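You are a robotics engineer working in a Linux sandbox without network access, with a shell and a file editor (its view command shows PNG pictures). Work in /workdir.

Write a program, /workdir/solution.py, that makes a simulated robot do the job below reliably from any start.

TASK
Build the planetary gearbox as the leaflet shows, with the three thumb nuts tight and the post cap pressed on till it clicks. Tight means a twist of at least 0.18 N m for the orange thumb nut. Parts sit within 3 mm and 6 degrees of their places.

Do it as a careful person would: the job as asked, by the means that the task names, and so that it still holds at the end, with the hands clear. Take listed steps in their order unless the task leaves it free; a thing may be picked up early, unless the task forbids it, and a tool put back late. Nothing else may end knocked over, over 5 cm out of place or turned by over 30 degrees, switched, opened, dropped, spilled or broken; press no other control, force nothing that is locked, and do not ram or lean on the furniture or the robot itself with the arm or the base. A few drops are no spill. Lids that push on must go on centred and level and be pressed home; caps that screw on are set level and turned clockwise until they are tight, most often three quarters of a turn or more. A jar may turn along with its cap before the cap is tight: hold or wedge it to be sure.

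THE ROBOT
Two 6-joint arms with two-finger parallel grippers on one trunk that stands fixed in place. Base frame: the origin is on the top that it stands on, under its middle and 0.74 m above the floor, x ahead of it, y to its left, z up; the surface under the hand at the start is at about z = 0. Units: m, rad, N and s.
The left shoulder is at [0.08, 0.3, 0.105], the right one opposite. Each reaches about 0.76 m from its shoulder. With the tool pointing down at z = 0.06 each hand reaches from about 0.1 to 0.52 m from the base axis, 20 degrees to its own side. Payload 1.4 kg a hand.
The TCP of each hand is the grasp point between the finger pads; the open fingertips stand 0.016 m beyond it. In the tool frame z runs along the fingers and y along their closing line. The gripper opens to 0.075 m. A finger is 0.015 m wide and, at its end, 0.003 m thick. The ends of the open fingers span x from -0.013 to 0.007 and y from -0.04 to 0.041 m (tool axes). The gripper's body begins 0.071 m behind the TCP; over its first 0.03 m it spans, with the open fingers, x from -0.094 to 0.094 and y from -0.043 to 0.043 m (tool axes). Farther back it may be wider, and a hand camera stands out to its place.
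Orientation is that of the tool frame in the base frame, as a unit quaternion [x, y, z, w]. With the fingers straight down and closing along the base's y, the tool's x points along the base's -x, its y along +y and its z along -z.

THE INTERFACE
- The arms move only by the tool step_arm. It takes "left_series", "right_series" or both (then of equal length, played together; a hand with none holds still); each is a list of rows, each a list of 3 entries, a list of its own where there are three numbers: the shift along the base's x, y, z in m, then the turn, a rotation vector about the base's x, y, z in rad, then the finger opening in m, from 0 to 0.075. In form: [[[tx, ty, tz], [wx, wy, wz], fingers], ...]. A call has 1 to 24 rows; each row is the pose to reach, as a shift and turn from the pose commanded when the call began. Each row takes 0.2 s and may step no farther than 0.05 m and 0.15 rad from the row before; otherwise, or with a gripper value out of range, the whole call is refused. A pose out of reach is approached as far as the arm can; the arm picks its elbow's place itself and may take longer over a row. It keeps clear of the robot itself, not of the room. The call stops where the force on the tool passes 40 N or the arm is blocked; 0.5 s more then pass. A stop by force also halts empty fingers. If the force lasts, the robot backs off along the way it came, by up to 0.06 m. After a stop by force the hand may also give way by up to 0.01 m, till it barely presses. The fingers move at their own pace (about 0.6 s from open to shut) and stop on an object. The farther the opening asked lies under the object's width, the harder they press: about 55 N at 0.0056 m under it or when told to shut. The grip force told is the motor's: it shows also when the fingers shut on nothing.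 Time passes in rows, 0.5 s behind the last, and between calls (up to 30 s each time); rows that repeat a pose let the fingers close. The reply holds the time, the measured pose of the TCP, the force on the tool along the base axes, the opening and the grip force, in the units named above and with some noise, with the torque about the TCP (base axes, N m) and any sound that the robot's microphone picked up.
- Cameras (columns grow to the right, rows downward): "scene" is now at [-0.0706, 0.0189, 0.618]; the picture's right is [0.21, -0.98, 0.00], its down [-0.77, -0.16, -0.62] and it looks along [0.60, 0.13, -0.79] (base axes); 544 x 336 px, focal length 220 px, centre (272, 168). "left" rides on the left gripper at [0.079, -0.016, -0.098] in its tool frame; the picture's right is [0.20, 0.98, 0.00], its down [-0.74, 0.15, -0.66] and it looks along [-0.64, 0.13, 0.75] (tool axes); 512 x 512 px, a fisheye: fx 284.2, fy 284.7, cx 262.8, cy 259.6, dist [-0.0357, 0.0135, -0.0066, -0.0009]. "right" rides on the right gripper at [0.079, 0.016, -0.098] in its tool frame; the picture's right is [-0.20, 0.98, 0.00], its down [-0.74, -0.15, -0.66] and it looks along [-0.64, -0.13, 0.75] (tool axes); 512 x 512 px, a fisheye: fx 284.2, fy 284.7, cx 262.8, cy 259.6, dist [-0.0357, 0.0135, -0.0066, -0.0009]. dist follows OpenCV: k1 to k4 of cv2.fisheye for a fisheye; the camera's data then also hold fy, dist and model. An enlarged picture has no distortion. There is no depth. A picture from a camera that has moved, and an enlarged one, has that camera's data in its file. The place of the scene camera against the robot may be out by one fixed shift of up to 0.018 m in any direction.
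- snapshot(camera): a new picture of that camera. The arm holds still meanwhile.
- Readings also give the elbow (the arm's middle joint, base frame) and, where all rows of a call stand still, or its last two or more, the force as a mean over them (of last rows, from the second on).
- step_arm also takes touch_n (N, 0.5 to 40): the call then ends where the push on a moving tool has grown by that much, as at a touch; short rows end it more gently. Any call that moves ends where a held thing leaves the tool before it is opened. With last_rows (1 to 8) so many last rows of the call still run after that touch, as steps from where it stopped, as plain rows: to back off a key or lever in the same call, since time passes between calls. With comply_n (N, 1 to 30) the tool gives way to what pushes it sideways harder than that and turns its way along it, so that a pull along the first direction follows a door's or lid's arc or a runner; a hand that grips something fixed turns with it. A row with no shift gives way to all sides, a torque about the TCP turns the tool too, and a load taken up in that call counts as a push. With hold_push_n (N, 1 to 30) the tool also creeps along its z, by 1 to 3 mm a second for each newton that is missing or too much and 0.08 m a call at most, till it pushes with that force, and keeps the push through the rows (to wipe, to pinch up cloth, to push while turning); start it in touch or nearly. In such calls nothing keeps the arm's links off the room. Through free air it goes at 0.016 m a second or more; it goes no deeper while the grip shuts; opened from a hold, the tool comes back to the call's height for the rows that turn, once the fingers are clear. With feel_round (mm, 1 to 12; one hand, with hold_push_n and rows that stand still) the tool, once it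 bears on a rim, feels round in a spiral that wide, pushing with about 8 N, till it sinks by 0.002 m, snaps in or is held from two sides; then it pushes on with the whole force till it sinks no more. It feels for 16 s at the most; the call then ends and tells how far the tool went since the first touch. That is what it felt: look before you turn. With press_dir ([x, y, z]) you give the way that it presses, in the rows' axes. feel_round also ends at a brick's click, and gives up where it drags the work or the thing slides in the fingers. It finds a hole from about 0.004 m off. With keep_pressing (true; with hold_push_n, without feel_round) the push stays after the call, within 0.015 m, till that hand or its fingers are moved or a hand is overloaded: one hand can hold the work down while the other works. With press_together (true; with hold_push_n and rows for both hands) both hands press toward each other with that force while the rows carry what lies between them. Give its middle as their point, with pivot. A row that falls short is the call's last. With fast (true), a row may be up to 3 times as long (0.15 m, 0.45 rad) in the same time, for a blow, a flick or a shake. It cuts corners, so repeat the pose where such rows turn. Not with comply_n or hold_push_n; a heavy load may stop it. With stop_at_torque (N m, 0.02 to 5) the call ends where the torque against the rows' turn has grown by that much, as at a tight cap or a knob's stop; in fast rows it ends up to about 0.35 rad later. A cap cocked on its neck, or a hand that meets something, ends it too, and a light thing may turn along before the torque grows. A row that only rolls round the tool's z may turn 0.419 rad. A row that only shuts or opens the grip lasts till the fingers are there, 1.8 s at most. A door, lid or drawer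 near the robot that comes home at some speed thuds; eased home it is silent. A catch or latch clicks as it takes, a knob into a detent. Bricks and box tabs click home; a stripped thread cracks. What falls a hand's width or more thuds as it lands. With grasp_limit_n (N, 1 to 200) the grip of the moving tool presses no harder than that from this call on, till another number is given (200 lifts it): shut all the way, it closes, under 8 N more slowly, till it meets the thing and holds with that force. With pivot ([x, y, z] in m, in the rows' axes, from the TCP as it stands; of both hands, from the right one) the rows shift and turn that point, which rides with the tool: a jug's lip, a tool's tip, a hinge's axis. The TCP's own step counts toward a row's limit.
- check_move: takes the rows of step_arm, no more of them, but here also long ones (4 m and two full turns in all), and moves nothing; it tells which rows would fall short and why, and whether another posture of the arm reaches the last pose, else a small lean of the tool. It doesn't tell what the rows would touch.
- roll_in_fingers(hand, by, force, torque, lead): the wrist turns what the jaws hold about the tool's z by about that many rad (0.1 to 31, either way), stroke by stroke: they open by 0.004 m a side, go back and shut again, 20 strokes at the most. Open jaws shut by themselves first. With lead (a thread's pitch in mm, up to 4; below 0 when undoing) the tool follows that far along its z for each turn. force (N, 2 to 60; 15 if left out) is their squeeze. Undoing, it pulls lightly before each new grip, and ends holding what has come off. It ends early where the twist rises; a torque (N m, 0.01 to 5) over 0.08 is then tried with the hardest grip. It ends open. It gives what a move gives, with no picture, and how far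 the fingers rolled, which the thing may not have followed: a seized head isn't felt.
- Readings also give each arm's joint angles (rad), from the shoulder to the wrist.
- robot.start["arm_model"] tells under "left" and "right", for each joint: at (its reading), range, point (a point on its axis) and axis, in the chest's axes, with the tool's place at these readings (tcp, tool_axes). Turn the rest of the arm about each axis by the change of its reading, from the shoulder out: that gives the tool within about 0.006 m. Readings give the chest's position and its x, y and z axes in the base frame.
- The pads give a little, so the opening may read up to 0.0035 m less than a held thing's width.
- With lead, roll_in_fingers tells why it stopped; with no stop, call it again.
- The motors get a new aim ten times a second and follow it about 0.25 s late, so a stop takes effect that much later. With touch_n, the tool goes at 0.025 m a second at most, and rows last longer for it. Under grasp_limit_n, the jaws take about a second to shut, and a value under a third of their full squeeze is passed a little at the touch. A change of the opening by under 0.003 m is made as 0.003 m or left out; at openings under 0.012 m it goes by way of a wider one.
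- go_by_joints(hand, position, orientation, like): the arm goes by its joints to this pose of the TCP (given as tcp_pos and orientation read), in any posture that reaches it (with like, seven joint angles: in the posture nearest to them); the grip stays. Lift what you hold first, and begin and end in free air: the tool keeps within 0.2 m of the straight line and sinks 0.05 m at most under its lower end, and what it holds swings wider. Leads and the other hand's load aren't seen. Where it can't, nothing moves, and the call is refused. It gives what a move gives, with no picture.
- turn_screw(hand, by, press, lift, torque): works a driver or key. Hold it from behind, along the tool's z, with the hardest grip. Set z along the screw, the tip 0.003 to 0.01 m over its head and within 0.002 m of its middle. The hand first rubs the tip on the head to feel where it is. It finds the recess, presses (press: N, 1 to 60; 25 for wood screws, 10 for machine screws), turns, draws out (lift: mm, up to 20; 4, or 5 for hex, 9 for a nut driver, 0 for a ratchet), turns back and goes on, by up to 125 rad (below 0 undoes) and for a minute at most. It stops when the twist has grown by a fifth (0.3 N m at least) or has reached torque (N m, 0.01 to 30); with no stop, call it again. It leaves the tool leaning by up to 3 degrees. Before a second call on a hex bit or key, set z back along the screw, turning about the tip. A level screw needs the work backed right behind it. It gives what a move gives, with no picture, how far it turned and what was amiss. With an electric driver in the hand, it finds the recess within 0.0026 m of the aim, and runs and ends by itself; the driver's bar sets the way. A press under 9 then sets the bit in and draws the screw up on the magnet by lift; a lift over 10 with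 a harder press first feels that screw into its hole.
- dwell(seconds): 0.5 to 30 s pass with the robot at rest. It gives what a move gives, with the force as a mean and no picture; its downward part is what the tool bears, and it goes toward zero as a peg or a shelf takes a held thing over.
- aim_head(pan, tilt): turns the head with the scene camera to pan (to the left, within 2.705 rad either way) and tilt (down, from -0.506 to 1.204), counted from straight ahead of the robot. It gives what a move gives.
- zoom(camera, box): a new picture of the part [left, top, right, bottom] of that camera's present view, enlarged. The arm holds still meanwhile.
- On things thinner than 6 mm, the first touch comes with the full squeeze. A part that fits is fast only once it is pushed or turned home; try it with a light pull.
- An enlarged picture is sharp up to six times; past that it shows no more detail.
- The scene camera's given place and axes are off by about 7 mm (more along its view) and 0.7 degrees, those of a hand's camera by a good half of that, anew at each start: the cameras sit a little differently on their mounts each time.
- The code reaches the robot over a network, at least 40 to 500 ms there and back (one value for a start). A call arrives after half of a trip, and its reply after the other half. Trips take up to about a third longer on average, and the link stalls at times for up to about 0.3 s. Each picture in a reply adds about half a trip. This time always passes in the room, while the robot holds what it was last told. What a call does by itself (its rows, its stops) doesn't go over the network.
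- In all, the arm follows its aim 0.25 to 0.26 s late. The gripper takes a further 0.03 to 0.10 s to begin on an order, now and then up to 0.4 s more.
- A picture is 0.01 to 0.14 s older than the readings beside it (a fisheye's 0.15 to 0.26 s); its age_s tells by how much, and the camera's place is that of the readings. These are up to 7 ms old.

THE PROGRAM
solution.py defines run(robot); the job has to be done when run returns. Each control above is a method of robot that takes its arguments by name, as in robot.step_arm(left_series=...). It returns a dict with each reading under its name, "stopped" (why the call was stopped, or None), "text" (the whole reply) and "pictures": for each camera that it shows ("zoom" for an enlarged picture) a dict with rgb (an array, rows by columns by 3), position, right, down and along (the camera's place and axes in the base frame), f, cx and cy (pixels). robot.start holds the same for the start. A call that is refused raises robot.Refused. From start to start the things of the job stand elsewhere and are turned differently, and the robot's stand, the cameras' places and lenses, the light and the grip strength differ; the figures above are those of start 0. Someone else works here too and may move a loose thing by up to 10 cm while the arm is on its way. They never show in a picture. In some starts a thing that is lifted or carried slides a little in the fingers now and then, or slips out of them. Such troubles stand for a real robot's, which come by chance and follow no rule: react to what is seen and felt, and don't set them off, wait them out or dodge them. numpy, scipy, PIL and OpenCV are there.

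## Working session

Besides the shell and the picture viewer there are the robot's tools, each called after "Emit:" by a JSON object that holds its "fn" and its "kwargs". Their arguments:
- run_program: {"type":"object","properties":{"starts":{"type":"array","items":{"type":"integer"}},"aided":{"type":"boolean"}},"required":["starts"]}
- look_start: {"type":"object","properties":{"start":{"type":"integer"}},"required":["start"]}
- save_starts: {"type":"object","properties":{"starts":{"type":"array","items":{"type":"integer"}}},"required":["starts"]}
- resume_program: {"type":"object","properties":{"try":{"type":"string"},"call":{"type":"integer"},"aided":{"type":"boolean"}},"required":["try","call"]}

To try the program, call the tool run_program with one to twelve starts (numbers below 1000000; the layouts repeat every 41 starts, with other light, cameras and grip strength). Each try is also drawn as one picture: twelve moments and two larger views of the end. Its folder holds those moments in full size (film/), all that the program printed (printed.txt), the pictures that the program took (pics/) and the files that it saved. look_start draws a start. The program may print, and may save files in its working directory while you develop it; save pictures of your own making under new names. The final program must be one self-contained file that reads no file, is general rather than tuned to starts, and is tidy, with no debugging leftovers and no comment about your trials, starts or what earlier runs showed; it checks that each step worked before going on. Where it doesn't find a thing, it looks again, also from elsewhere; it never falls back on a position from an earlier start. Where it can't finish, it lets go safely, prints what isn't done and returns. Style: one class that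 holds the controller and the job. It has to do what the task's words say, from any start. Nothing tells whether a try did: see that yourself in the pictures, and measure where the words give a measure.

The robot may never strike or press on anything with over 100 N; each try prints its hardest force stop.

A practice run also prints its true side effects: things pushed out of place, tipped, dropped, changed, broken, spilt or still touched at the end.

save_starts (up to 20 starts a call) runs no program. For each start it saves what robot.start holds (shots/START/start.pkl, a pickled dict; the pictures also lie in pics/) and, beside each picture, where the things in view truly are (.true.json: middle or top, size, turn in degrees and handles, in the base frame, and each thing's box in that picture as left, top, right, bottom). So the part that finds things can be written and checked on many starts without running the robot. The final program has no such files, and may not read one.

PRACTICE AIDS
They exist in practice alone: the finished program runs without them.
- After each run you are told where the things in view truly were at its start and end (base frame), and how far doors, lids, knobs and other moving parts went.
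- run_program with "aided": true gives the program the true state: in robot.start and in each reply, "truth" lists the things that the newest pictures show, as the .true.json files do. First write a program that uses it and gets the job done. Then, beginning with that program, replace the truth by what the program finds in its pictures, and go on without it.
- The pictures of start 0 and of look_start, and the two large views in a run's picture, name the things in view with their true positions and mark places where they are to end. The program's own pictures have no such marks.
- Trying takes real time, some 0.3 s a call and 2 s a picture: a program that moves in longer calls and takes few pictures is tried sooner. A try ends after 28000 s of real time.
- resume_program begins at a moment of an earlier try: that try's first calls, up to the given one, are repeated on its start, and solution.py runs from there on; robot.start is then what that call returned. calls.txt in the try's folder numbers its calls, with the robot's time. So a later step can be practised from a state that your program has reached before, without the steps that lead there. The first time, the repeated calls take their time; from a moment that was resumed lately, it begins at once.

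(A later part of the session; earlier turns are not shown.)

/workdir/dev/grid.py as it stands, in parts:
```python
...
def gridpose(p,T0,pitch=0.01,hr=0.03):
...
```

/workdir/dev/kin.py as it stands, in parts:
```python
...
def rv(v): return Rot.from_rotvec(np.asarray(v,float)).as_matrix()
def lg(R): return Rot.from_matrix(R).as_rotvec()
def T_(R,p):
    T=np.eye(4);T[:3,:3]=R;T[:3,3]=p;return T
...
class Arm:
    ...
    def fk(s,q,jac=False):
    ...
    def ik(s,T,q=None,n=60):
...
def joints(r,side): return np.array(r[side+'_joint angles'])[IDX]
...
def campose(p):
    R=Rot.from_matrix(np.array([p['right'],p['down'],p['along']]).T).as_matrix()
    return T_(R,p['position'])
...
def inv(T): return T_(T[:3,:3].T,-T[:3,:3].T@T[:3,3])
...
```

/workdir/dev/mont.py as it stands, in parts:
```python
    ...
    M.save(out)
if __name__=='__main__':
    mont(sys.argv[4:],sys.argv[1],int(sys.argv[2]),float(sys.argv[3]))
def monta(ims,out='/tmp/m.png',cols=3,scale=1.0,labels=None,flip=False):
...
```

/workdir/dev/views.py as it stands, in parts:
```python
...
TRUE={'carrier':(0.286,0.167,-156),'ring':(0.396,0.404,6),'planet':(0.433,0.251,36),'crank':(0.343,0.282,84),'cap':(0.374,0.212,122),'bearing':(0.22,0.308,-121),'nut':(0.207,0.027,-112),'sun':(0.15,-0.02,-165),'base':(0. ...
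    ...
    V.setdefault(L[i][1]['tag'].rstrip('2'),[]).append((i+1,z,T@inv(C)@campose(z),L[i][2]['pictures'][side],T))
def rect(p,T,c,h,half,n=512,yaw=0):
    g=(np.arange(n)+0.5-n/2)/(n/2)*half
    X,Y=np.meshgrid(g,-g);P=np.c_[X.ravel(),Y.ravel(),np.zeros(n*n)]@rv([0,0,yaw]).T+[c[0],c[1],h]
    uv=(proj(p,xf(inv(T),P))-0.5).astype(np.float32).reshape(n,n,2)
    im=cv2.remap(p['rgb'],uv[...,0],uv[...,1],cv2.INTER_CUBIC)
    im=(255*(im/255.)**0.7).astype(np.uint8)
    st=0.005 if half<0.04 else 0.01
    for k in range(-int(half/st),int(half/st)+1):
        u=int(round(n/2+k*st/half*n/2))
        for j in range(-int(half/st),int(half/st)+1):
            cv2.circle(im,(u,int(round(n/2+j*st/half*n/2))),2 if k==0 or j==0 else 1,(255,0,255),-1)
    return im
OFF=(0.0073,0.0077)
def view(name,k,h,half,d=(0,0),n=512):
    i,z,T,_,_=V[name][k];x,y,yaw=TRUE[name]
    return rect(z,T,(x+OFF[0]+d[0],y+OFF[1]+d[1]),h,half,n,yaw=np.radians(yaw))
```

Emit:
{"fn": "run_program", "kwargs": {"starts": [0]}}

```text
start 0: the program ran to its end; ended at 243 s after 165 calls; force stops 0; side effects: none; picture: runs/006_start0/film.png
truly, at the start (base frame, m): gearbox base middle [0.408, 0.011, 0.045], turned -179.0 degrees; sealed bearing middle [0.22, 0.308, 0.005], turned -121.0 degrees; planet carrier middle [0.286, 0.167, 0.016], turned -156.0 degrees; ring gear middle [0.396, 0.404, 0.024], turned 6.0 degrees; planet gear middle [0.433, 0.251, 0.014], turned 36.0 degrees; planet gear middle [0.074, 0.157, 0.014], turned 63.0 degrees; planet gear middle [0.247, 0.473, 0.014], turned -177.0 degrees; sun gear middle [0.15, -0.02, 0.025], turned -165.0 degrees; three-armed cover middle [0.331, -0.175, 0.004], turned -172.0 degrees; hand crank middle [0.343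, 0.282, 0.018], turned 84.0 degrees; orange thumb nut middle [0.207, 0.027, 0.008], turned -112.0 degrees; orange thumb nut middle [0.114, -0.171, 0.008], turned 164.0 degrees; orange thumb nut middle [0.185, 0.083, 0.008], turned 62.0 degrees; post cap middle [0.374, 0.212, 0.008], turned 122.0 degrees; driver module middle [0.395, -0.283, 0.019], turned -90.0 degrees; yellow fuse middle [0.395, -0.348, 0.017], turned -90.0 degrees
truly, at the end (base frame, m): gearbox base middle [0.408, 0.011, 0.045], turned -179.0 degrees; sealed bearing middle [0.276, 0.247, 0.005], turned -122.0 degrees; planet carrier middle [0.286, 0.167, 0.016], turned -156.0 degrees; ring gear middle [0.396, 0.404, 0.024], turned 6.0 degrees; planet gear middle [0.433, 0.251, 0.014], turned 36.0 degrees; planet gear middle [0.074, 0.157, 0.014], turned 63.0 degrees; planet gear middle [0.247, 0.473, 0.014], turned -177.0 degrees; sun gear middle [0.15, -0.02, 0.025], turned -165.0 degrees; three-armed cover middle [0.331, -0.175, 0.004], turned -172.0 degrees; hand crank middle [0.343, 0.282, 0.018], turned 84.0 degrees; orange thumb nut middle [0.207, 0.027, 0.008], turned -112.0 degrees; orange thumb nut middle [0.114, -0.171, 0.008], turned 164.0 degrees; orange thumb nut middle [0.185, 0.083, 0.008], turned 62.0 degrees; post cap middle [0.374, 0.212, 0.008], turned 122.0 degrees; driver module middle [0.395, -0.283, 0.019], turned -90.0 degrees; yellow fuse middle [0.395, -0.348, 0.017], turned -90.0 degrees
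skip carrier 0 0.55
skip carrier 0.5 0.9
skip planet 0.5 0.9
skip crank 0.5 0.9
skip cap 0.5 0.9
skip bearing 0 0.05
skip bearing 0 0.55
bearing None ["left hand out of reach, approached as far as the arm can: row 10 (row 10: the arm would meet the robot's body; short by 0.002 m and 0.087 rad)"]
skip bearing 0.5 0.9
nut None ['left hand out of reach, approached as far as the arm can: row 16 (row 16: joint 4 at its end (1 is at the shoulder); short by 0.021 m and 0.035 rad)']
nut None ['left hand out of reach, approached as far as the arm can: row 14 (row 14: joint 4 at its end (1 is at the shoulder); short by 0.002 m and 0.07 rad)']
skip nut -1.3 0.35
skip nut 0.5 0.9
sun None ['left hand out of reach, approached as far as the arm can: row 2 (row 2: joint 4 at its end (1 is at the shoulder); short by 0.009 m and 0.035 rad)']
sun None ['left hand out of reach, approached as far as the arm can: row 6 (row 6: joint 4 at its end (1 is at the shoulder); short by 0.01 m and 0.035 rad)']
sun None ['left hand out of reach, approached as far as the arm can: row 1 (row 1: joint 4 at its end (1 is at the shoulder); short by 0.01 m and 0.035 rad)']
skip sun -1.3 0.35
skip sun 0.5 0.9
base None ['left hand out of reach, approached as far as the arm can: row 1 (row 1: joint 4 at its end (1 is at the shoulder); short by 0.013 m and 0.035 rad)']
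base None ['left hand out of reach, approached as far as the arm can: row 1 (row 1: joint 4 at its end (1 is at the shoulder); short by 0.031 m and 0.07 rad)']
base None ['left hand out of reach, approached as far as the arm can: row 2 (row 2: joint 4 at its end (1 is at the shoulder); short by 0.017 m and 0.07 rad)']
skip base -1.3 0.35
base None ['left hand out of reach, approached as far as the arm can: row 1 (row 1: joint 4 at its end (1 is at the shoulder); short by 0.022 m and 0.052 rad)']
skip cover 0 0.05
cover None ['left hand out of reach, approached as far as the arm can: row 1 (row 1: joint 4 at its end (1 is at the shoulder); short by 0.02 m and 0.052 rad)']
cover None ['left hand out of reach, approached as far as the arm can: row 1 (row 1: joint 4 at its end (1 is at the shoulder); short by 0.036 m and 0.07 rad)']
skip cover -1.3 0.35
cover None ['left hand out of reach, approached as far as the arm can: row 1 (row 1: joint 4 at its end (1 is at the shoulder); short by 0.032 m and 0.052 rad)']
```

```bash
cd /workdir; cat > dev/mkviews.py <<'EOF'
import sys;sys.path.insert(0,'/workdir/dev')
from grid import *
V={}
for run in ('004','006'):
    L=pickle.load(open(f'/workdir/runs/{run}_start0/exp.pkl','rb'));st=L[0][2];a=Arm(st,'left');X=inv(a.T0)@campose(st['pictures']['left'])
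    dq=np.array([0.0004,0.014,0.0114,-0.0778,0.0155,-0.0202]);dX=T_(rv([-0.0052,-0.0173,0.0118]),[-0.0007,0.0016,-0.0009])
    G=T_(np.eye(3),a.pt[0])@T_(rv([-0.0003,-0.0213,0]),[-0.0076+0.0073,0.0038-0.0077+0.0,0.0009])@T_(np.eye(3),-a.pt[0])
    for i,(fn,kw,r,cmd,dt) in enumerate(L):
        if fn=='snapshot' and kw['camera']=='left':
            p=r['pictures']['left'];C=campose(p);q,_=a.ik(C@inv(X),joints(L[i-1][2],'left'));T0=G@a.fk(q+dq)@X@dX
            g=gridpose(p,T0,hr=0.006);T=None
            if g is not None:
                T=g[0].copy();T[:2,3]-=[0.0203,0.0327];T[:2,3]=T0[:2,3]+(T[:2,3]-T0[:2,3]+0.005)%0.01-0.005
                if run=='006': print(i,kw['tag'],round(g[1],2),np.round((T[:3,3]-T0[:3,3])*1e3,1),np.round(np.degrees(lg(T[:3,:3]@T0[:3,:3].T)),2))
        if fn=='zoom' and kw['camera']=='left' and T is not None:
            z=r['pictures']['zoom'];V.setdefault(kw['tag'],[]).append((f'{run}.{i}',z,T@inv(C)@campose(z),p,T,L[i-2][2].get('left_width')))
pickle.dump(V,open('/workdir/data/views0.pkl','wb'))
print({k:[x[0] for x in v] for k,v in V.items()})
EOF
python3 dev/mkviews.py | tail -22
```

```text
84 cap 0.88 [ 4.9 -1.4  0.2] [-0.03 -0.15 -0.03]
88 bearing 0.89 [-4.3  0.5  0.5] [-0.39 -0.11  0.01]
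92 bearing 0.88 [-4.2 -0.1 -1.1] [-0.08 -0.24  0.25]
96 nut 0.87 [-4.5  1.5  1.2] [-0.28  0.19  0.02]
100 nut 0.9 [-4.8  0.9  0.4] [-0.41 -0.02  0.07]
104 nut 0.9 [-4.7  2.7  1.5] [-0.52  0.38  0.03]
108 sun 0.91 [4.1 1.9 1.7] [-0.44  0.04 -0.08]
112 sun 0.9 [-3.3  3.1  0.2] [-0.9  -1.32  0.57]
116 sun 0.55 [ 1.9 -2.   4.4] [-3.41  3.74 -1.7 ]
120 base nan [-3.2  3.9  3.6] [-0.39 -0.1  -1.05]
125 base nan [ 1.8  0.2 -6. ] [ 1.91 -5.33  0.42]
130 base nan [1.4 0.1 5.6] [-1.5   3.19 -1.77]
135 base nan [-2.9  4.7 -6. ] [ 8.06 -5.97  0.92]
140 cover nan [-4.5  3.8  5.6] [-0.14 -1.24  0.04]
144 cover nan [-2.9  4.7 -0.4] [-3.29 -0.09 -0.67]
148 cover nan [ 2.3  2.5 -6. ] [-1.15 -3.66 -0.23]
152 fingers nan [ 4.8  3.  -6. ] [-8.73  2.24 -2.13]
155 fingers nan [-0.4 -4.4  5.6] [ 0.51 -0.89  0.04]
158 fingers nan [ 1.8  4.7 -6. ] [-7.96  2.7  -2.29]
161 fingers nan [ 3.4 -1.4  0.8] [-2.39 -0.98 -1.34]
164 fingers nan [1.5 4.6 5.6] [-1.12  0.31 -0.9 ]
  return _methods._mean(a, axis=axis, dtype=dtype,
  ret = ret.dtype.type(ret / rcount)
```

```bash
cd /workdir; sed -i 's/-0.0076+0.0073/-0.0076-0.0073/' dev/mkviews.py; sed -i "s/if run=='006': print/if not g[1]>0.8: T=None\n                elif run=='006': print/" dev/mkviews.py; python3 dev/mkviews.py 2>/dev/null| tail -8 | cut -c1-200; python3 - <<'EOF'
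import sys;sys.path.insert(0,'dev')
from kin import *
from mont import monta
L=pickle.load(open('runs/006_start0/exp.pkl','rb'))
I=[21,22,45,12,126,159]
monta([L[i][2]['pictures']['zoom']['rgb'] for i in I],'/tmp/m.png',3,labels=I,flip=True)
EOF
```

```text
88 bearing 0.89 [0.3 0.5 0.5] [-0.39 -0.11  0.01]
92 bearing 0.88 [ 0.4 -0.1 -1.1] [-0.08 -0.24  0.25]
96 nut 0.87 [0.1 1.5 1.2] [-0.28  0.19  0.02]
100 nut 0.9 [-0.2  0.9  0.4] [-0.41 -0.02  0.07]
104 nut 0.9 [-0.1  2.7  1.5] [-0.52  0.38  0.03]
108 sun 0.91 [-1.3  1.9  1.7] [-0.44  0.04 -0.08]
112 sun 0.9 [1.3 3.1 0.2] [-0.9  -1.32  0.57]
{'carrier': ['004.5', '004.8', '004.11', '004.16', '004.21', '006.4', '006.8', '006.12'], 'ring': ['004.26', '004.29', '004.32', '004.37', '006.16', '006.21', '006.26', '006.31', '006.36'], 'planet': 
```

View /tmp/m.png

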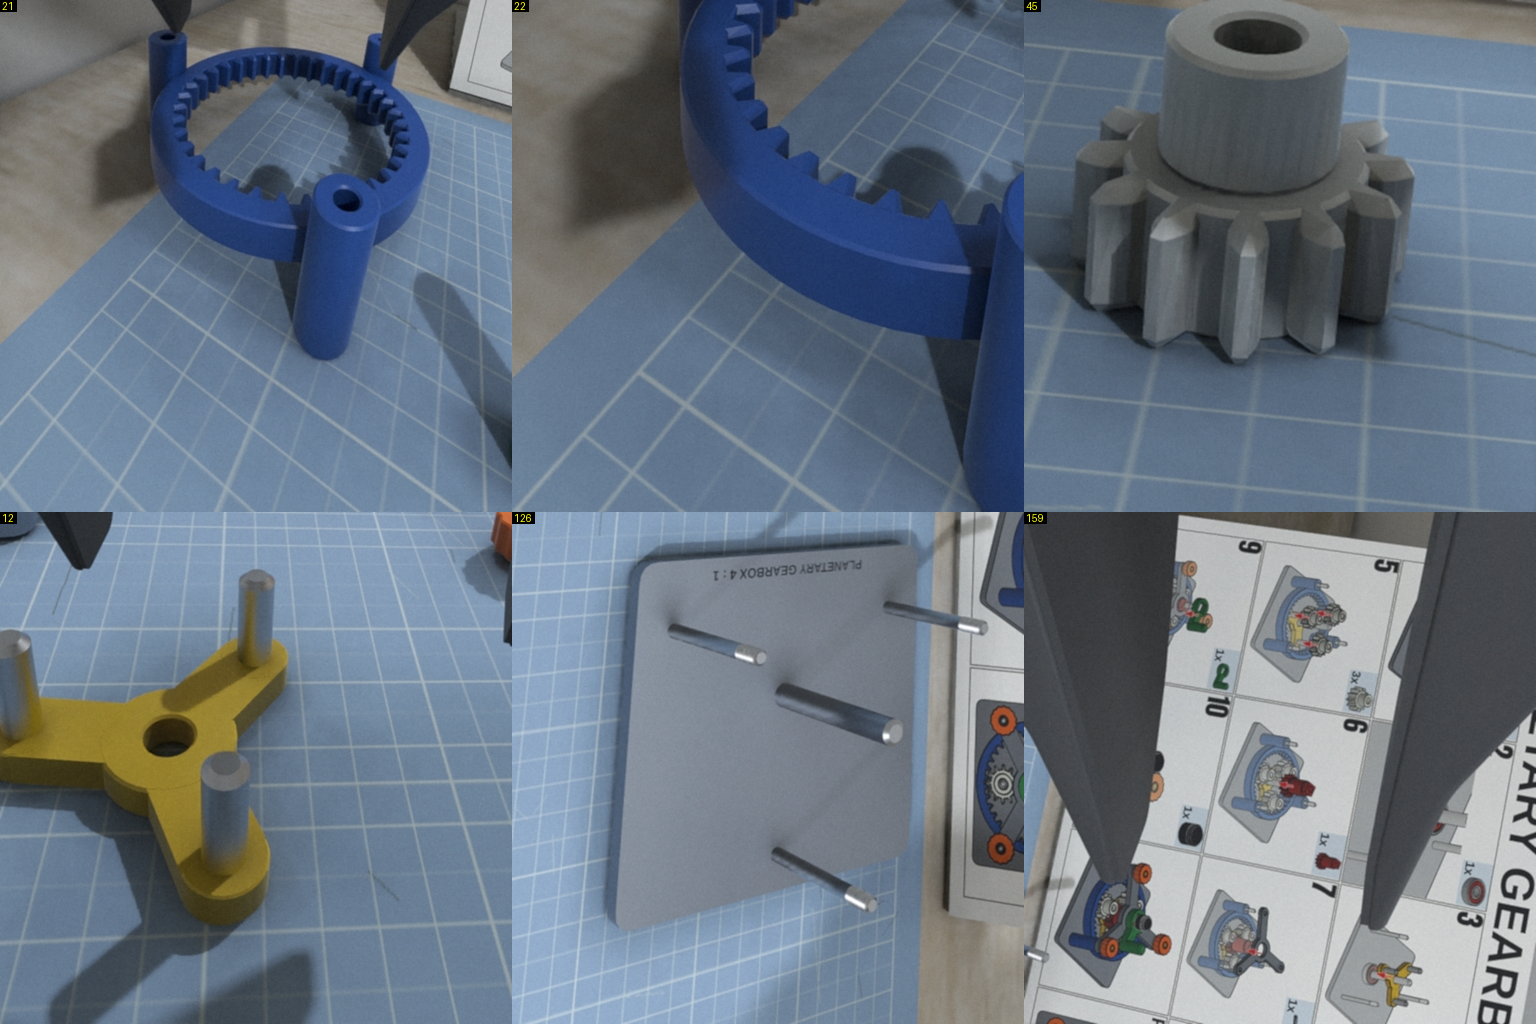

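```bash
cd /workdir; python3 - <<'EOF'
s=open('dev/views.py').read()
a=s.index("L=pickle.load");b=s.index("TRUE=");c=s.index("V={}");d=s.index("def rect")
s=s[:a]+s[b:c]+"V=pickle.load(open('/workdir/data/views0.pkl','rb'))\n"+s[d:s.index("OFF=")]
s+='''
def view(name,k,h,half,d=(0,0),n=512):
    i,z,T=V[name][k][:3];x,y,yaw=TRUE[name]
    return rect(z,T,(x+d[0],y+d[1]),h,half,n,yaw=np.radians(yaw))
'''
open('dev/views.py','w').write(s)
EOF
python3 - <<'EOF'
import sys;sys.path.insert(0,'dev')
from views import *
print({k:len(v) for k,v in V.items()})
L=pickle.load(open('runs/004_start0/exp.pkl','rb'));Gd=pickle.load(open('data/grid004.pkl','rb'))
for i in (170,175,183,193,196,201,204):
    T=Gd[i][0].copy();C=campose(L[i][2]['pictures']['right']);T[:2,3]=C[:2,3]+((T[:2,3]-C[:2,3]-[0.011,0.037])+0.025)%0.05-0.025+np.array([0.011,0.037])-[0.0203,0.0327]
    z=L[i+1][2]['pictures']['zoom'];V.setdefault('cover' if i<190 else 'base',[]).append((f'004.{i+1}',z,T@inv(C)@campose(z),L[i][2]['pictures']['right'],T,0.075))
pickle.dump(V,open('data/views0.pkl','wb'))
monta([view('carrier',5,0.007,0.045),view('ring',4,0.034,0.075),view('planet',4,0.014,0.02),view('crank',5,0.01,0.035),view('base',1,0.008,0.09),view('cover',0,0.008,0.075)],'/tmp/m.png',3)
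EOF
```

```text
{'carrier': 8, 'ring': 9, 'planet': 8, 'crank': 9, 'cap': 9, 'bearing': 4, 'nut': 8, 'sun': 7, 'base': 4, 'ringdet': 5}
```

View /tmp/m.png

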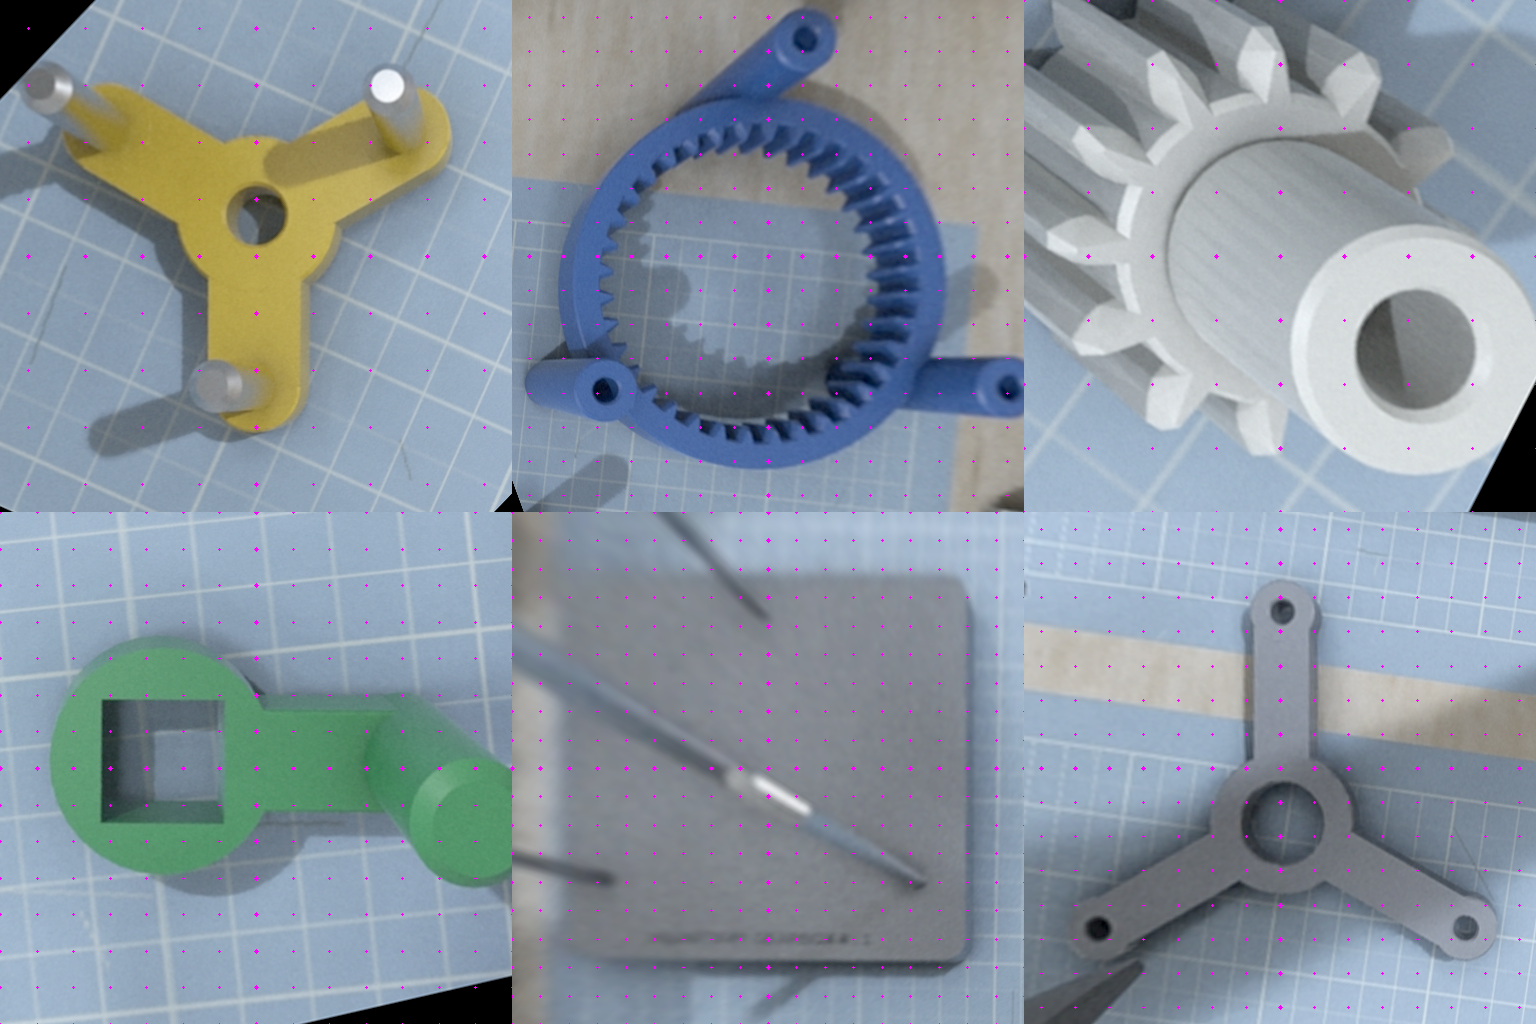

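```bash
mkdir -p /workdir/src; cd /workdir
cat > src/a_math.py <<'EOF'
import time
from types import SimpleNamespace

import cv2
import numpy as np
from scipy.optimize import least_squares
from scipy.spatial.transform import Rotation

MM = 0.001
UP = np.array([0.0, 0.0, 1.0])


# ---------------------------------------------------------------- poses and cameras

def turn(vector):
    """Rotation matrix of a rotation vector."""
    return cv2.Rodrigues(np.asarray(vector, float).reshape(3, 1))[0]


def turn_vector(matrix):
    return Rotation.from_matrix(matrix[:3, :3]).as_rotvec()


def pose(position=(0, 0, 0), rotation=None):
    result = np.eye(4)
    result[:3, 3] = position
    if rotation is not None:
        result[:3, :3] = rotation
    return result


def upright(x, y, z=0.0, yaw=0.0):
    return pose((x, y, z), turn((0, 0, yaw)))


def inverse(frame):
    return pose(-frame[:3, :3].T @ frame[:3, 3], frame[:3, :3].T)


def apply(frame, points):
    return np.asarray(points) @ frame[:3, :3].T + frame[:3, 3]


def nudged(frame, step):
    """The frame shifted by step[:3] and turned about its own origin by step[3:], in outer axes."""
    return pose(frame[:3, 3] + step[:3], turn(step[3:]) @ frame[:3, :3])


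def difference(goal, frame):
    """The step that nudges frame onto goal."""
    return np.r_[goal[:3, 3] - frame[:3, 3], turn_vector(goal[:3, :3] @ frame[:3, :3].T)]


def yaw_of(frame):
    return np.arctan2(frame[1, 0] - frame[0, 1], frame[0, 0] + frame[1, 1])


def tilt_of(frame):
    return np.arccos(np.clip(frame[2, 2], -1, 1))


def wrapped(angle, period=2 * np.pi):
    return (angle + period / 2) % period - period / 2


def unit(vectors):
    return vectors / (np.linalg.norm(vectors, axis=-1, keepdims=True) + 1e-12)


def camera_pose(picture):
    axes = np.array([picture['right'], picture['down'], picture['along']]).T
    return pose(picture['position'], Rotation.from_matrix(axes).as_matrix())


def project(picture, points):
    """Array coordinates (column, row) of points that are given in the camera's frame."""
    flat, depth = points[..., :2], points[..., 2:]
    centre = np.array([picture['cx'], picture['cy']]) - 0.5
    if picture.get('model') != 'fisheye':
        return picture['f'] * flat / np.maximum(depth, 1e-3) + centre
    radius = np.linalg.norm(flat, axis=-1, keepdims=True) + 1e-12
    angle = np.arctan2(radius, depth)
    bent = angle * np.polyval([*picture['dist'][::-1], 1], angle ** 2)
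    return flat / radius * bent * [picture['f'], picture['fy']] + centre


def rays(picture, pixels):
    """Unit rays in the camera's frame through array coordinates."""
    flat = np.asarray(pixels, float) + 0.5 - [picture['cx'], picture['cy']]
    flat = flat / [picture['f'], picture.get('fy', picture['f'])]
    if picture.get('model') != 'fisheye':
        return unit(np.concatenate([flat, np.ones_like(flat[..., :1])], -1))
    bent = angle = np.linalg.norm(flat, axis=-1, keepdims=True) + 1e-12
    for _ in range(6):
        angle = bent / np.polyval([*picture['dist'][::-1], 1], angle ** 2)
    return np.concatenate([flat / bent * np.sin(angle), np.cos(angle)], -1)


def sample(image, pixels):
    """Bilinear samples of an image at an array of (column, row) pairs."""
    grid = pixels.astype(np.float32).reshape(-1, 2)
    count = len(grid)
    grid = np.concatenate([grid, np.zeros((-count % 256 or 256, 2), np.float32)]).reshape(-1, 256, 2)
    values = cv2.remap(image, grid, None, cv2.INTER_LINEAR, borderMode=cv2.BORDER_REPLICATE)
    return values.reshape(-1, *image.shape[2:])[:count].reshape(*pixels.shape[:-1], *image.shape[2:])

EOF
cat > src/b_shape.py <<'EOF'

# ---------------------------------------------------------------- solids
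# A loft is a stack of closed outlines (levels by corners by x, y, z), from the bottom up, in mm.

def polar(radius, angle):
    return np.stack(np.broadcast_arrays(radius * np.cos(angle), radius * np.sin(angle)), -1)


def stacked(levels):
    return np.array([np.c_[outline, np.full(len(outline), z)] for outline, z in levels])


def turned(profile, at=(0, 0), sides=48):
    """A round loft from (radius, height) pairs."""
    angles = np.arange(sides) * 2 * np.pi / sides
    return stacked([(polar(radius, angles) + at, z) for radius, z in profile])


def toothed(count, flank, phase=0.0):
    """Outline of a wheel whose teeth have the flank [(radius, half width), ...], from the inside out."""
    radii, halves = np.array(flank, float).T
    angles = np.arcsin(halves / radii)
    one = np.r_[-angles, angles[::-1]] + phase
    return np.concatenate([polar(np.r_[radii, radii[::-1]], one + k * 2 * np.pi / count) for k in range(count)])


def spoked(count, hub, half, end, length, phase=0.0):
    """Outline of a hub with flat spokes that end in discs."""
    root, neck = np.arcsin(half / hub), np.pi - np.arcsin(min(half / end, 1))
    if end <= half:
        neck = np.pi / 2
    spoke = np.concatenate([polar(end, np.linspace(-neck, neck, 21)) + (length, 0),
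                            polar(hub, np.linspace(root, 2 * np.pi / count - root, 3 + 36 // count))])
    return np.concatenate([spoke @ turn((0, 0, phase + k * 2 * np.pi / count))[:2, :2].T for k in range(count)])


def boxed(left, right, near, far, corner=0.0):
    """Outline of a rectangle, with rounded corners if a radius is given."""
    middles = [(right - corner, far - corner), (left + corner, far - corner),
               (left + corner, near + corner), (right - corner, near + corner)]
    steps = np.linspace(0, 1, 7 if corner else 1)
    return np.concatenate([polar(corner, (k + steps) * np.pi / 2) + middle for k, middle in enumerate(middles)])


def loft_edges(loft, sign):
    """Ends and the two face normals of all edges of a loft; sign is -1 for a hole."""
    onward = np.roll(loft, -1, axis=1)
    sides = sign * unit(np.cross(onward[1:] - loft[:-1], loft[1:] - onward[:-1]))
    cap = np.broadcast_to(UP, (1, *loft.shape[1:]))
    faces = np.concatenate([-cap, sides, cap])
    level = (loft, onward, faces[:-1], faces[1:])
    rising = (loft[:-1], loft[1:], sides, np.roll(sides, 1, axis=1))
    return [np.concatenate([a.reshape(-1, 3), b.reshape(-1, 3)]) for a, b in zip(level, rising)]


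def make_model(solids, holes=(), spacing=0.7, cell=0.4):
    """Edge samples (for fitting), voxels (for sight lines) and surface points (for clearance), in m."""
    lofts = [(loft, 1) for loft in solids] + [(loft, -1) for loft in holes]
    start, end, first, second = map(np.concatenate, zip(*[loft_edges(*item) for item in lofts]))
    length = np.linalg.norm(end - start, axis=1)
    marks = np.arange(spacing / 2, length.sum(), spacing)
    edge = np.searchsorted(np.cumsum(length), marks)
    share = (1 - (np.cumsum(length)[edge] - marks) / length[edge])[:, None]
    points = start[edge] * (1 - share) + end[edge] * share
    low = points.min(0) - 2 * cell
    size = np.ceil((points.max(0) - low) / cell).astype(int) + 3
    voxels = np.zeros(size[::-1], np.uint8)
    for loft, sign in lofts:
        heights = loft[:, 0, 2]
        for layer in range(size[2]):
            z = low[2] + layer * cell
            if heights[0] - (sign < 0) * cell <= z <= heights[-1] + (sign < 0) * cell:
                k = np.clip(np.searchsorted(heights, z), 1, len(heights) - 1)
                part = np.clip((z - heights[k - 1]) / (heights[k] - heights[k - 1] + 1e-9), 0, 1)
                outline = loft[k - 1, :, :2] * (1 - part) + loft[k, :, :2] * part
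                corners = np.round((outline - low[:2]) / cell * 16).astype(np.int32)
                cv2.fillPoly(voxels[layer], [corners], int(sign > 0), shift=4)
    for layer in voxels:
        layer[:] = cv2.erode(layer, np.ones((3, 3), np.uint8))
    return SimpleNamespace(
        points=points * MM, along=unit(end - start)[edge], first=first[edge], second=second[edge],
        crease=np.sum(first * second, 1)[edge] < 0.88, voxels=voxels > 0, low=low * MM, cell=cell * MM,
        high=(low + (size - 1) * cell) * MM, edge=edge, share=share)


def filled(model, points):
    """Whether points in the model's frame lie in its material."""
    index = np.rint((points - model.low) / model.cell).astype(int)
    index = np.clip(index, 0, np.array(model.voxels.shape[::-1]) - 1)
    return model.voxels[index[..., 2], index[..., 1], index[..., 0]]


def hidden_by(model, points, eye):
    """Whether the model blocks the lines from points to the eye, all in the model's frame."""
    way = unit(eye - points)
    bounds = (np.stack([model.low, model.high])[:, None] - points) / np.where(np.abs(way) < 1e-9, 1e-9, way)
    enter = np.maximum(bounds.min(0).max(1), 1.2 * MM)
    leave = np.minimum(bounds.max(0).min(1), np.linalg.norm(eye - points, axis=1))
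    hidden = np.zeros(len(points), bool)
    stride = 2 * model.cell
    while True:
        todo = np.flatnonzero((enter < leave) & ~hidden)
        if not len(todo):
            return hidden
        steps = enter[todo, None] + stride * np.arange(16)
        hidden[todo] = filled(model, points[todo, None] + way[todo, None] * steps[..., None]).any(1)
        enter[todo] += 16 * stride

EOF
cat > src/d_fit.py <<'EOF'

# ---------------------------------------------------------------- fitting a model to pictures
# A view is a picture with the pose of its camera; a body is a model with a pose.

def make_view(picture, frame):
    shades = np.sqrt(picture['rgb'].astype(np.float32) + 8)
    red, green, blue = cv2.split(shades)
    tones = cv2.merge([(red + green + blue) / 3, 1.3 * (red - green), 1.3 * ((red + green) / 2 - blue)])
    return SimpleNamespace(picture=picture, frame=frame, tones=tones, size=np.array(tones.shape[1::-1]), blurs={})


def blurred(view, sigma):
    if sigma not in view.blurs:
        view.blurs[sigma] = cv2.GaussianBlur(view.tones, (0, 0), sigma)
    return view.blurs[sigma]


def pixels_of(view, points):
    return project(view.picture, apply(inverse(view.frame), points))


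def in_view(view, points, margin=4):
    local = apply(inverse(view.frame), points)
    pixels = project(view.picture, local)
    return (local[..., 2] > 0.02) & np.all((pixels > margin) & (pixels < view.size - margin), -1)


def unhidden(view, points, bodies):
    free = np.ones(len(points), bool)
    for model, frame in bodies:
        back = inverse(frame)
        free[free] = ~hidden_by(model, apply(back, points[free]), apply(back, view.frame[:3, 3]))
    return free


def visible_edges(view, model, frame, others=(), most=900):
    """Indices of the model's edge samples that show in the view, and which of them lie on its outline."""
    sight = apply(inverse(frame), view.frame[:3, 3]) - model.points
    first, second = np.sum(model.first * sight, 1) > 0, np.sum(model.second * sight, 1) > 0
    index = np.flatnonzero((first != second) | (model.crease & first))
    index = index[in_view(view, apply(frame, model.points[index]))]
    index = index[np.linspace(0, len(index) - 1, min(len(index), 2 * most)).astype(int)]
    lifted = model.points[index] + 0.3 * MM * unit(model.first[index] + model.second[index])
    index = index[unhidden(view, apply(frame, lifted), [(model, frame), *others])]
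    index = index[np.linspace(0, len(index) - 1, min(len(index), most)).astype(int)]
    return index, first[index] != second[index]


def edge_lines(view, model, frame, index):
    """Points, pixels and unit normals in the picture of some edge samples."""
    points = apply(frame, model.points[index])
    pixels = pixels_of(view, points)
    along = unit(pixels_of(view, points + 0.1 * MM * model.along[index] @ frame[:3, :3].T) - pixels)
    return points, pixels, along[:, ::-1] * [1, -1]


def find_edges(view, pixels, normals, reach):
    """For each line, the offset along its normal to the likeliest edge within reach pixels, and its weight."""
    stride = max(1.0, reach / 6)
    image = blurred(view, round(0.8 * stride, 1))
    offsets = np.arange(-8, 9) * stride * 0.75
    across = pixels[:, None] + normals[:, None] * offsets[:, None]
    aside = normals[:, None, ::-1] * [1, -1] * 1.5 * stride
    profile = sum(sample(image, across + k * aside) for k in (-1, 0, 1)) / 3
    slope = np.linalg.norm(profile[:, 2:] - profile[:, :-2], axis=2)
    before, middle, after = slope[:, :-2], slope[:, 1:-1], slope[:, 2:]
    shift = 0.5 * (after - before) / np.maximum(2 * middle - before - after, 1e-6)
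    where = offsets[2:-2] + np.clip(shift, -0.5, 0.5) * stride * 0.75
    strength = ((middle >= before) & (middle > after)) * middle ** 2 / (middle ** 2 + 0.35 ** 2)
    best = np.argmax(strength * np.exp(-2 * (where / reach) ** 2), 1)
    rows = np.arange(len(pixels))
    return where[rows, best], strength[rows, best]


def fit_pose(views, model, frame, doubt, others=(), reaches=(12, 8, 5, 3, 2, 2), prior=None):
    """Refine a pose by the edges in the views. doubt holds the six deviations of the prior pose.

    Returns the pose and the share of the model's edges that the pictures confirm."""
    prior = frame if prior is None else prior
    firmness = 1 / np.maximum(np.asarray(doubt, float), 1e-6) ** 2
    confirmed = 0.0
    for stage, reach in enumerate(reaches):
        if stage % 2 == 0:
            chosen = [visible_edges(view, model, frame, others) for view in views]
        for _ in range(2):
            matrix, vector = np.diag(firmness), firmness * difference(prior, frame)
            hits = []
            for view, (index, outline) in zip(views, chosen):
                if len(index) < 10:
                    continue
                points, pixels, normals = edge_lines(view, model, frame, index)
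                offset, strength = find_edges(view, pixels, normals, reach)
                slopes = np.stack([np.sum((pixels_of(view, points + 1e-5 * axis) - pixels) * normals, 1) / 1e-5
                                   for axis in np.eye(3)], 1)
                jacobian = np.c_[slopes, np.cross(points - frame[:3, 3], slopes)]
                weight = strength * np.where(outline, 1, 0.6) / (1 + (offset / (0.35 * reach)) ** 2) ** 2
                weight = weight * 0.4 / reach ** 2
                matrix = matrix + jacobian.T @ (jacobian * weight[:, None])
                vector = vector + jacobian.T @ (weight * offset)
                hits.append(strength * (np.abs(offset) < 1.5))
            frame = nudged(frame, np.linalg.solve(matrix, vector))
            confirmed = np.concatenate(hits).mean() if hits else 0.0
    return frame, confirmed

EOF
cat > dev/shapes.py <<'EOF'
import sys;sys.path.insert(0,'/workdir/dev')
for f in ('a_math','b_shape','d_fit'): exec(open(f'/workdir/src/{f}.py').read())
from types import SimpleNamespace as NS
TH=np.radians([90,210,330])
def gear(p,z0,z1):
    full=[(p.root,p.wr),(p.rp,p.wp),(p.tip,p.wt)];end=[(p.root-p.cr,p.er),(p.rp,p.ep),(p.etip,p.et)]
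    return stacked([(toothed(12,end),z0),(toothed(12,full),z0+p.bev),(toothed(12,full),z1-p.bev),(toothed(12,end),z1)])
P=dict(
 base=dict(w=70,near=-55,far=79,cr=8,h=8,ch=0.6,pr=4.9,ph=89,pc=1.2,R=62,sr=3,sh=76,sc=0.8),
 bearing=dict(R=15,h=9,ch=0.6,so=12.2,si=8.1,b=5,d=0.4),
 carrier=dict(hub=14,half=8,L=30,h=7,ch=0.5,b=5.3,pr=4,ph=31,pc=1.2),
 ring=dict(R=54,z0=22,z1=34,ch=0.6,tip=42.8,wt=3.2,rp=45,wp=2.3,root=48.3,wr=1.1,bev=1.3,ew=1.0,L=62,lr=8.3,lh=48,lc=0.6,b=3.6,ph=0.0873),
 planet=dict(root=11.7,wr=1.2,rp=14.5,wp=1.65,tip=17.1,wt=0.6,cr=0.5,er=0.4,ep=0.4,etip=16.5,et=0.2,bev=1.5,h=14,hub=9,top=27,ch=0.8,b=4.3),
 sun=dict(root=11.7,wr=1.2,rp=14.5,wp=1.65,tip=16.6,wt=0.6,cr=0.5,er=0.4,ep=0.4,etip=16,et=0.2,bev=1.5,h=14,hub=11,sh=40,ch=0.6,sq=8,sz=47,sq2=7,top=50,b=5.3),
 cover=dict(hub=21,half=8,end=9.3,L=62,h=8,ch=0.5,b=12,sb=3.6),
 nut=dict(R=12.4,r=11.4,z0=5,h=16,ch=0.6,col=6,br=4.3,b=3,w1=1.7,w2=0.6),
 crank=dict(hub=15.5,half=7,L=35,end=7.5,h=10,ch=0.5,sq=8.3,top=36,tc=1.8),
 cap=dict(R=10,h=15,tc=1.3,tz=1.5,g0=9,g1=11,gd=0.5,bc=0.4))
def shape(name,p):
    p=NS(**p)
    if name=='base':
        o=lambda c:boxed(-p.w+c,p.w-c,p.near+c,p.far-c,p.cr-c)
        return [stacked([(o(0),0),(o(0),p.h-p.ch),(o(p.ch),p.h)]),turned([(p.pr,p.h),(p.pr,p.ph-p.pc),(p.pr-p.pc,p.ph)],sides=24)]+[turned([(p.sr,p.h),(p.sr,p.sh-p.sc),(p.sr-p.sc,p.sh)],polar(p.R,a),24) for a in TH],[]
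    if name=='bearing':
        return [turned([(p.R-p.ch,0),(p.R,p.ch),(p.R,p.h-p.ch),(p.R-p.ch,p.h),(p.so,p.h),(p.so-.01,p.h-p.d),(p.si+.01,p.h-p.d),(p.si,p.h)])],[turned([(p.b,0),(p.b,p.h)])]
    if name=='carrier':
        o=lambda c:spoked(3,p.hub-c,p.half-c,p.half-c,p.L,-np.pi/2)
        return [stacked([(o(0),0),(o(0),p.h-p.ch),(o(p.ch),p.h)])]+[turned([(p.pr,p.h),(p.pr,p.ph-p.pc),(p.pr-p.pc,p.ph)],polar(p.L,a+np.pi),24) for a in TH],[turned([(p.b,0),(p.b,p.h)])]
    if name=='ring':
        g=lambda e:toothed(36,[(p.tip+e*0.3,min(p.wt+e*0.4,3.7)),(p.rp,p.wp+e),(p.root,p.wr+e)],p.ph)
        return [turned([(p.R,p.z0),(p.R,p.z1-p.ch),(p.R-p.ch,p.z1)],sides=96)]+[turned([(p.lr,0),(p.lr,p.lh-p.lc),(p.lr-p.lc,p.lh)],polar(p.L,a),32) for a in TH],[stacked([(g(0),p.z0),(g(0),p.z1-p.bev),(g(p.ew),p.z1)])]+[turned([(p.b,0),(p.b,p.lh)],polar(p.L,a),24) for a in TH]
    if name=='planet':
        return [gear(p,0,p.h),turned([(p.hub,p.h),(p.hub,p.top-p.ch),(p.hub-p.ch,p.top)])],[turned([(p.b,0),(p.b,p.top)])]
    if name=='sun':
        b=lambda s:boxed(-s,s,-s,s)
        return [gear(p,0,p.h),turned([(p.hub,p.h),(p.hub,p.sh-p.ch),(p.hub-p.ch,p.sh)]),stacked([(b(p.sq),p.sh),(b(p.sq),p.sz),(b(p.sq2),p.top)])],[turned([(p.b,0),(p.b,p.top)])]
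    if name=='cover':
        o=lambda c:spoked(3,p.hub-c,p.half-c,p.end-c,p.L,np.pi/2)
        return [stacked([(o(0),0),(o(0),p.h-p.ch),(o(p.ch),p.h)])],[turned([(p.b,0),(p.b,p.h)])]+[turned([(p.sb,0),(p.sb,p.h)],polar(p.L,a),24) for a in TH]
    if name=='nut':
        o=lambda c:toothed(14,[(p.r-c,2.3),(p.R-c-0.35,p.w1),(p.R-c,p.w2)])
        return [turned([(p.col,0),(p.col,p.z0)]),stacked([(o(0),p.z0),(o(0),p.h-p.ch),(o(p.ch),p.h)]),turned([(p.br,p.h-0.01),(p.br,p.h+0.01)])],[turned([(p.b,0),(p.b,p.h+0.01)],sides=24)]
    if name=='crank':
        o=lambda c:spoked(1,p.hub-c,p.half-c,p.end-c,p.L)
        return [stacked([(o(0),0),(o(0),p.h-p.ch),(o(p.ch),p.h)]),turned([(p.end,p.h),(p.end,p.top-p.tc),(p.end-p.tc,p.top)],(p.L,0),32)],[stacked([(boxed(-p.sq,p.sq,-p.sq,p.sq),z) for z in (0,p.h)])]
    if name=='cap':
        return [turned([(p.R-p.bc,0),(p.R,p.bc),(p.R,p.g0),(p.R-p.gd,(p.g0+p.g1)/2),(p.R,p.g1),(p.R,p.h-p.tz),(p.R-p.tc,p.h)])],[]
def overlay(view,model,frame,others=(),size=512,crop=True,flip=True):
    idx,out=visible_edges(view,model,frame,others,most=4000);px=pixels_of(view,apply(frame,model.points[idx]))
    im=view.picture['rgb'];lo=np.zeros(2);s=size/im.shape[1]
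    if crop and len(px):
        c=(px.min(0)+px.max(0))/2;h=np.ptp(px,axis=0).max()/2*1.1;lo=c-h;s=size/(2*h)
    M=np.array([[s,0,-lo[0]*s],[0,s,-lo[1]*s]]);im=cv2.warpAffine(im,M,(size,size),flags=cv2.INTER_CUBIC)
    im=(255*(im/255.)**0.7).astype(np.uint8)
    for u,o in zip((px-lo)*s,out): cv2.circle(im,tuple(np.round(u*16).astype(int)),10,(255,0,255) if o else (0,255,0),-1,cv2.LINE_AA,4)
    return im[::-1,::-1] if flip else im
EOF
cat > dev/fitshape.py <<'EOF'
from shapes import *
import pickle,json,os
from mont import monta
V=pickle.load(open('/workdir/data/views0.pkl','rb'))
TRUE={'carrier':(0.286,0.167,-156,(0,7.5)),'ring':(0.396,0.404,6,(0,-8)),'planet':(0.433,0.251,36,(0,0)),'crank':(0.343,0.282,84,(-13.5,0)),'cap':(0.374,0.212,122,(0,0)),'bearing':(0.22,0.308,-121,(0,0)),'nut':(0.207,0.027,-112,(0,0)),'sun':(0.15,-0.02,-165,(0,0)),'base':(0.408,0.011,-179,(0,-12)),'cover':(0.331,-0.175,-172,(0,-15.5))}
def verts(name,p):
    s,h=shape(name,p);e=[loft_edges(l,1) for l in s+h]
    return np.concatenate([x[0] for x in e]),np.concatenate([x[1] for x in e])
def fit(name,p,fixed=(),iters=(8,6,4,3,3,2,2,2)):
    x,y,yaw,o=TRUE[name];F=upright(x,y,0,np.radians(yaw))@pose(np.r_[o,0]*MM)
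    vs=[v for v in V[name]+(V['ringdet'] if name=='ring' else []) if not(name=='bearing' and v[0].startswith('006'))]
    views=[make_view(v[1],v[2]) for v in vs];keys=[k for k in p if k not in fixed];p=dict(p);p0=dict(p)
    m=make_model(*shape(name,p));Fs=[fit_pose([v],m,F,[.002,.002,.0002,.002,.002,.02])[0] for v in views]
    for reach in iters:
        m=make_model(*shape(name,p));a,b=verts(name,p);D=[]
        for k in keys:
            a2,b2=verts(name,{**p,k:p[k]+1e-3});D.append(((a2-a)[m.edge]*(1-m.share)+(b2-b)[m.edge]*m.share)/1e-3*MM)
        D=np.array(D);n=len(keys);N=n+6*len(views);A=np.zeros((N,N));g=np.zeros(N);conf=[]
        A[:n,:n]+=np.eye(n)/0.5**2;g[:n]+=np.array([p0[k]-p[k] for k in keys])/0.5**2
        Fm=nudged(F,np.median([difference(f,F) for f in Fs],0)*[1,1,0,0,0,1])
        for j,(v,f) in enumerate(zip(views,Fs)):
            s=slice(n+6*j,n+6*j+6);fi=1/np.array([.0003,.0003,.00015,.0015,.0015,.002])**2;A[s,s]+=np.diag(fi);g[s]+=fi*difference(Fm,f)
            idx,out=visible_edges(v,m,f,most=2000)
            if len(idx)<20: conf.append(0);continue
            pts,px,nn=edge_lines(v,m,f,idx);off,st=find_edges(v,px,nn,reach)
            sl=np.stack([np.sum((pixels_of(v,pts+1e-5*ax)-px)*nn,1)/1e-5 for ax in np.eye(3)],1)
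            J=np.zeros((len(idx),N));J[:,:n]=np.einsum('kij,ij->ik',D[:,idx]@f[:3,:3].T,sl);J[:,s]=np.c_[sl,np.cross(pts-f[:3,3],sl)]
            w=st*np.where(out,1,.6)/(1+(off/(0.35*reach))**2)**2*2/reach**2
            A+=J.T@(J*w[:,None]);g+=J.T@(w*off);conf.append(np.mean(st*(np.abs(off)<1.5)))
        d=np.linalg.solve(A,g)*1.4
        for i,k in enumerate(keys): p[k]+=d[i]
        Fs=[nudged(f,d[n+6*j:n+6*j+6]) for j,f in enumerate(Fs)]
    m=make_model(*shape(name,p))
    print(name,{k:round(float(v),2) for k,v in p.items()});print('   conf',np.round(conf,2),'dpos',np.round(difference(Fm,F)*[1e3,1e3,1e3,57,57,57],1))
    return p,m,views,Fs,vs
if __name__=='__main__':
    ims=[];lab=[]
    for arg in sys.argv[1:]:
        name,*ks=arg.split(':')
        p,m,views,Fs,vs=fit(name,P[name])
        for k in ks: ims.append(overlay(views[int(k)],m,Fs[int(k)]));lab.append(name+vs[int(k)][0])
    if ims: monta(ims,'/tmp/m.png',3,labels=lab)
EOF
cd dev; time python3 fitshape.py carrier:7 ring:5 planet:5 sun:1 crank:6 nut:1
```

```text
carrier {'hub': 14.02, 'half': 8.03, 'L': 30.06, 'h': 7.2, 'ch': -0.02, 'b': 5.21, 'pr': 4.01, 'ph': 30.56, 'pc': 1.61}
   conf [0.83 0.86 0.8  0.85 0.89 0.83 0.8  0.84] dpos [-0.1  0.4  0.   0.   0.  -0.3]
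ring {'R': 54.58, 'z0': 22.45, 'z1': 33.35, 'ch': 1.25, 'tip': 42.69, 'wt': 3.05, 'rp': 44.92, 'wp': 2.52, 'root': 47.99, 'wr': 1.65, 'bev': 1.05, 'ew': 0.78, 'L': 61.94, 'lr': 8.37, 'lh': 47.63, 'lc': 0.31, 'b': 3.36, 'ph': 0.09}
   conf [0.6  0.6  0.57 0.6  0.44 0.37 0.39 0.41 0.37 0.3  0.28 0.26 0.26 0.3 ] dpos [0.3 0.6 0.  0.  0.  0.2]
planet {'root': 12.33, 'wr': 1.87, 'rp': 14.47, 'wp': 1.97, 'tip': 16.93, 'wt': 0.74, 'cr': 0.53, 'er': 0.92, 'ep': 0.48, 'etip': 15.71, 'et': 0.21, 'bev': 1.61, 'h': 14.02, 'hub': 9.03, 'top': 26.38, 'ch': 0.0, 'b': 4.29}
   conf [0.66 0.64 0.62 0.59 0.65 0.55 0.57 0.59] dpos [-0.2  0.2  0.   0.   0.  -0.2]
sun {'root': 11.92, 'wr': 1.3, 'rp': 14.49, 'wp': 1.58, 'tip': 16.68, 'wt': 0.55, 'cr': 0.24, 'er': 0.77, 'ep': 0.44, 'etip': 15.82, 'et': 0.22, 'bev': 1.78, 'h': 14.12, 'hub': 11.55, 'sh': 40.46, 'ch': 0.66, 'sq': 8.06, 'sz': 47.01, 'sq2': 8.04, 'top': 49.42, 'b': 5.11}
   conf [0.54 0.54 0.54 0.5  0.4  0.51 0.1 ] dpos [0.  0.9 0.  0.  0.  0. ]
crank {'hub': 15.52, 'half': 6.91, 'L': 35.0, 'end': 7.43, 'h': 9.63, 'ch': 0.0, 'sq': 8.44, 'top': 35.74, 'tc': 1.97}
   conf [0.77 0.78 0.81 0.7  0.75 0.79 0.76 0.81 0.74] dpos [-0.6  0.9  0.   0.   0.  -0.2]
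nut {'R': 12.9, 'r': 12.16, 'z0': 5.23, 'h': 15.52, 'ch': 0.42, 'col': 6.0, 'br': 4.35, 'b': 3.31, 'w1': 1.43, 'w2': 0.34}
   conf [0.82 0.7  0.8  0.83 0.73 0.63 0.67 0.63] dpos [0.3 0.4 0.  0.  0.  0.1]
real	0m9.560s
user	0m14.505s
sys	0m0.525s
```

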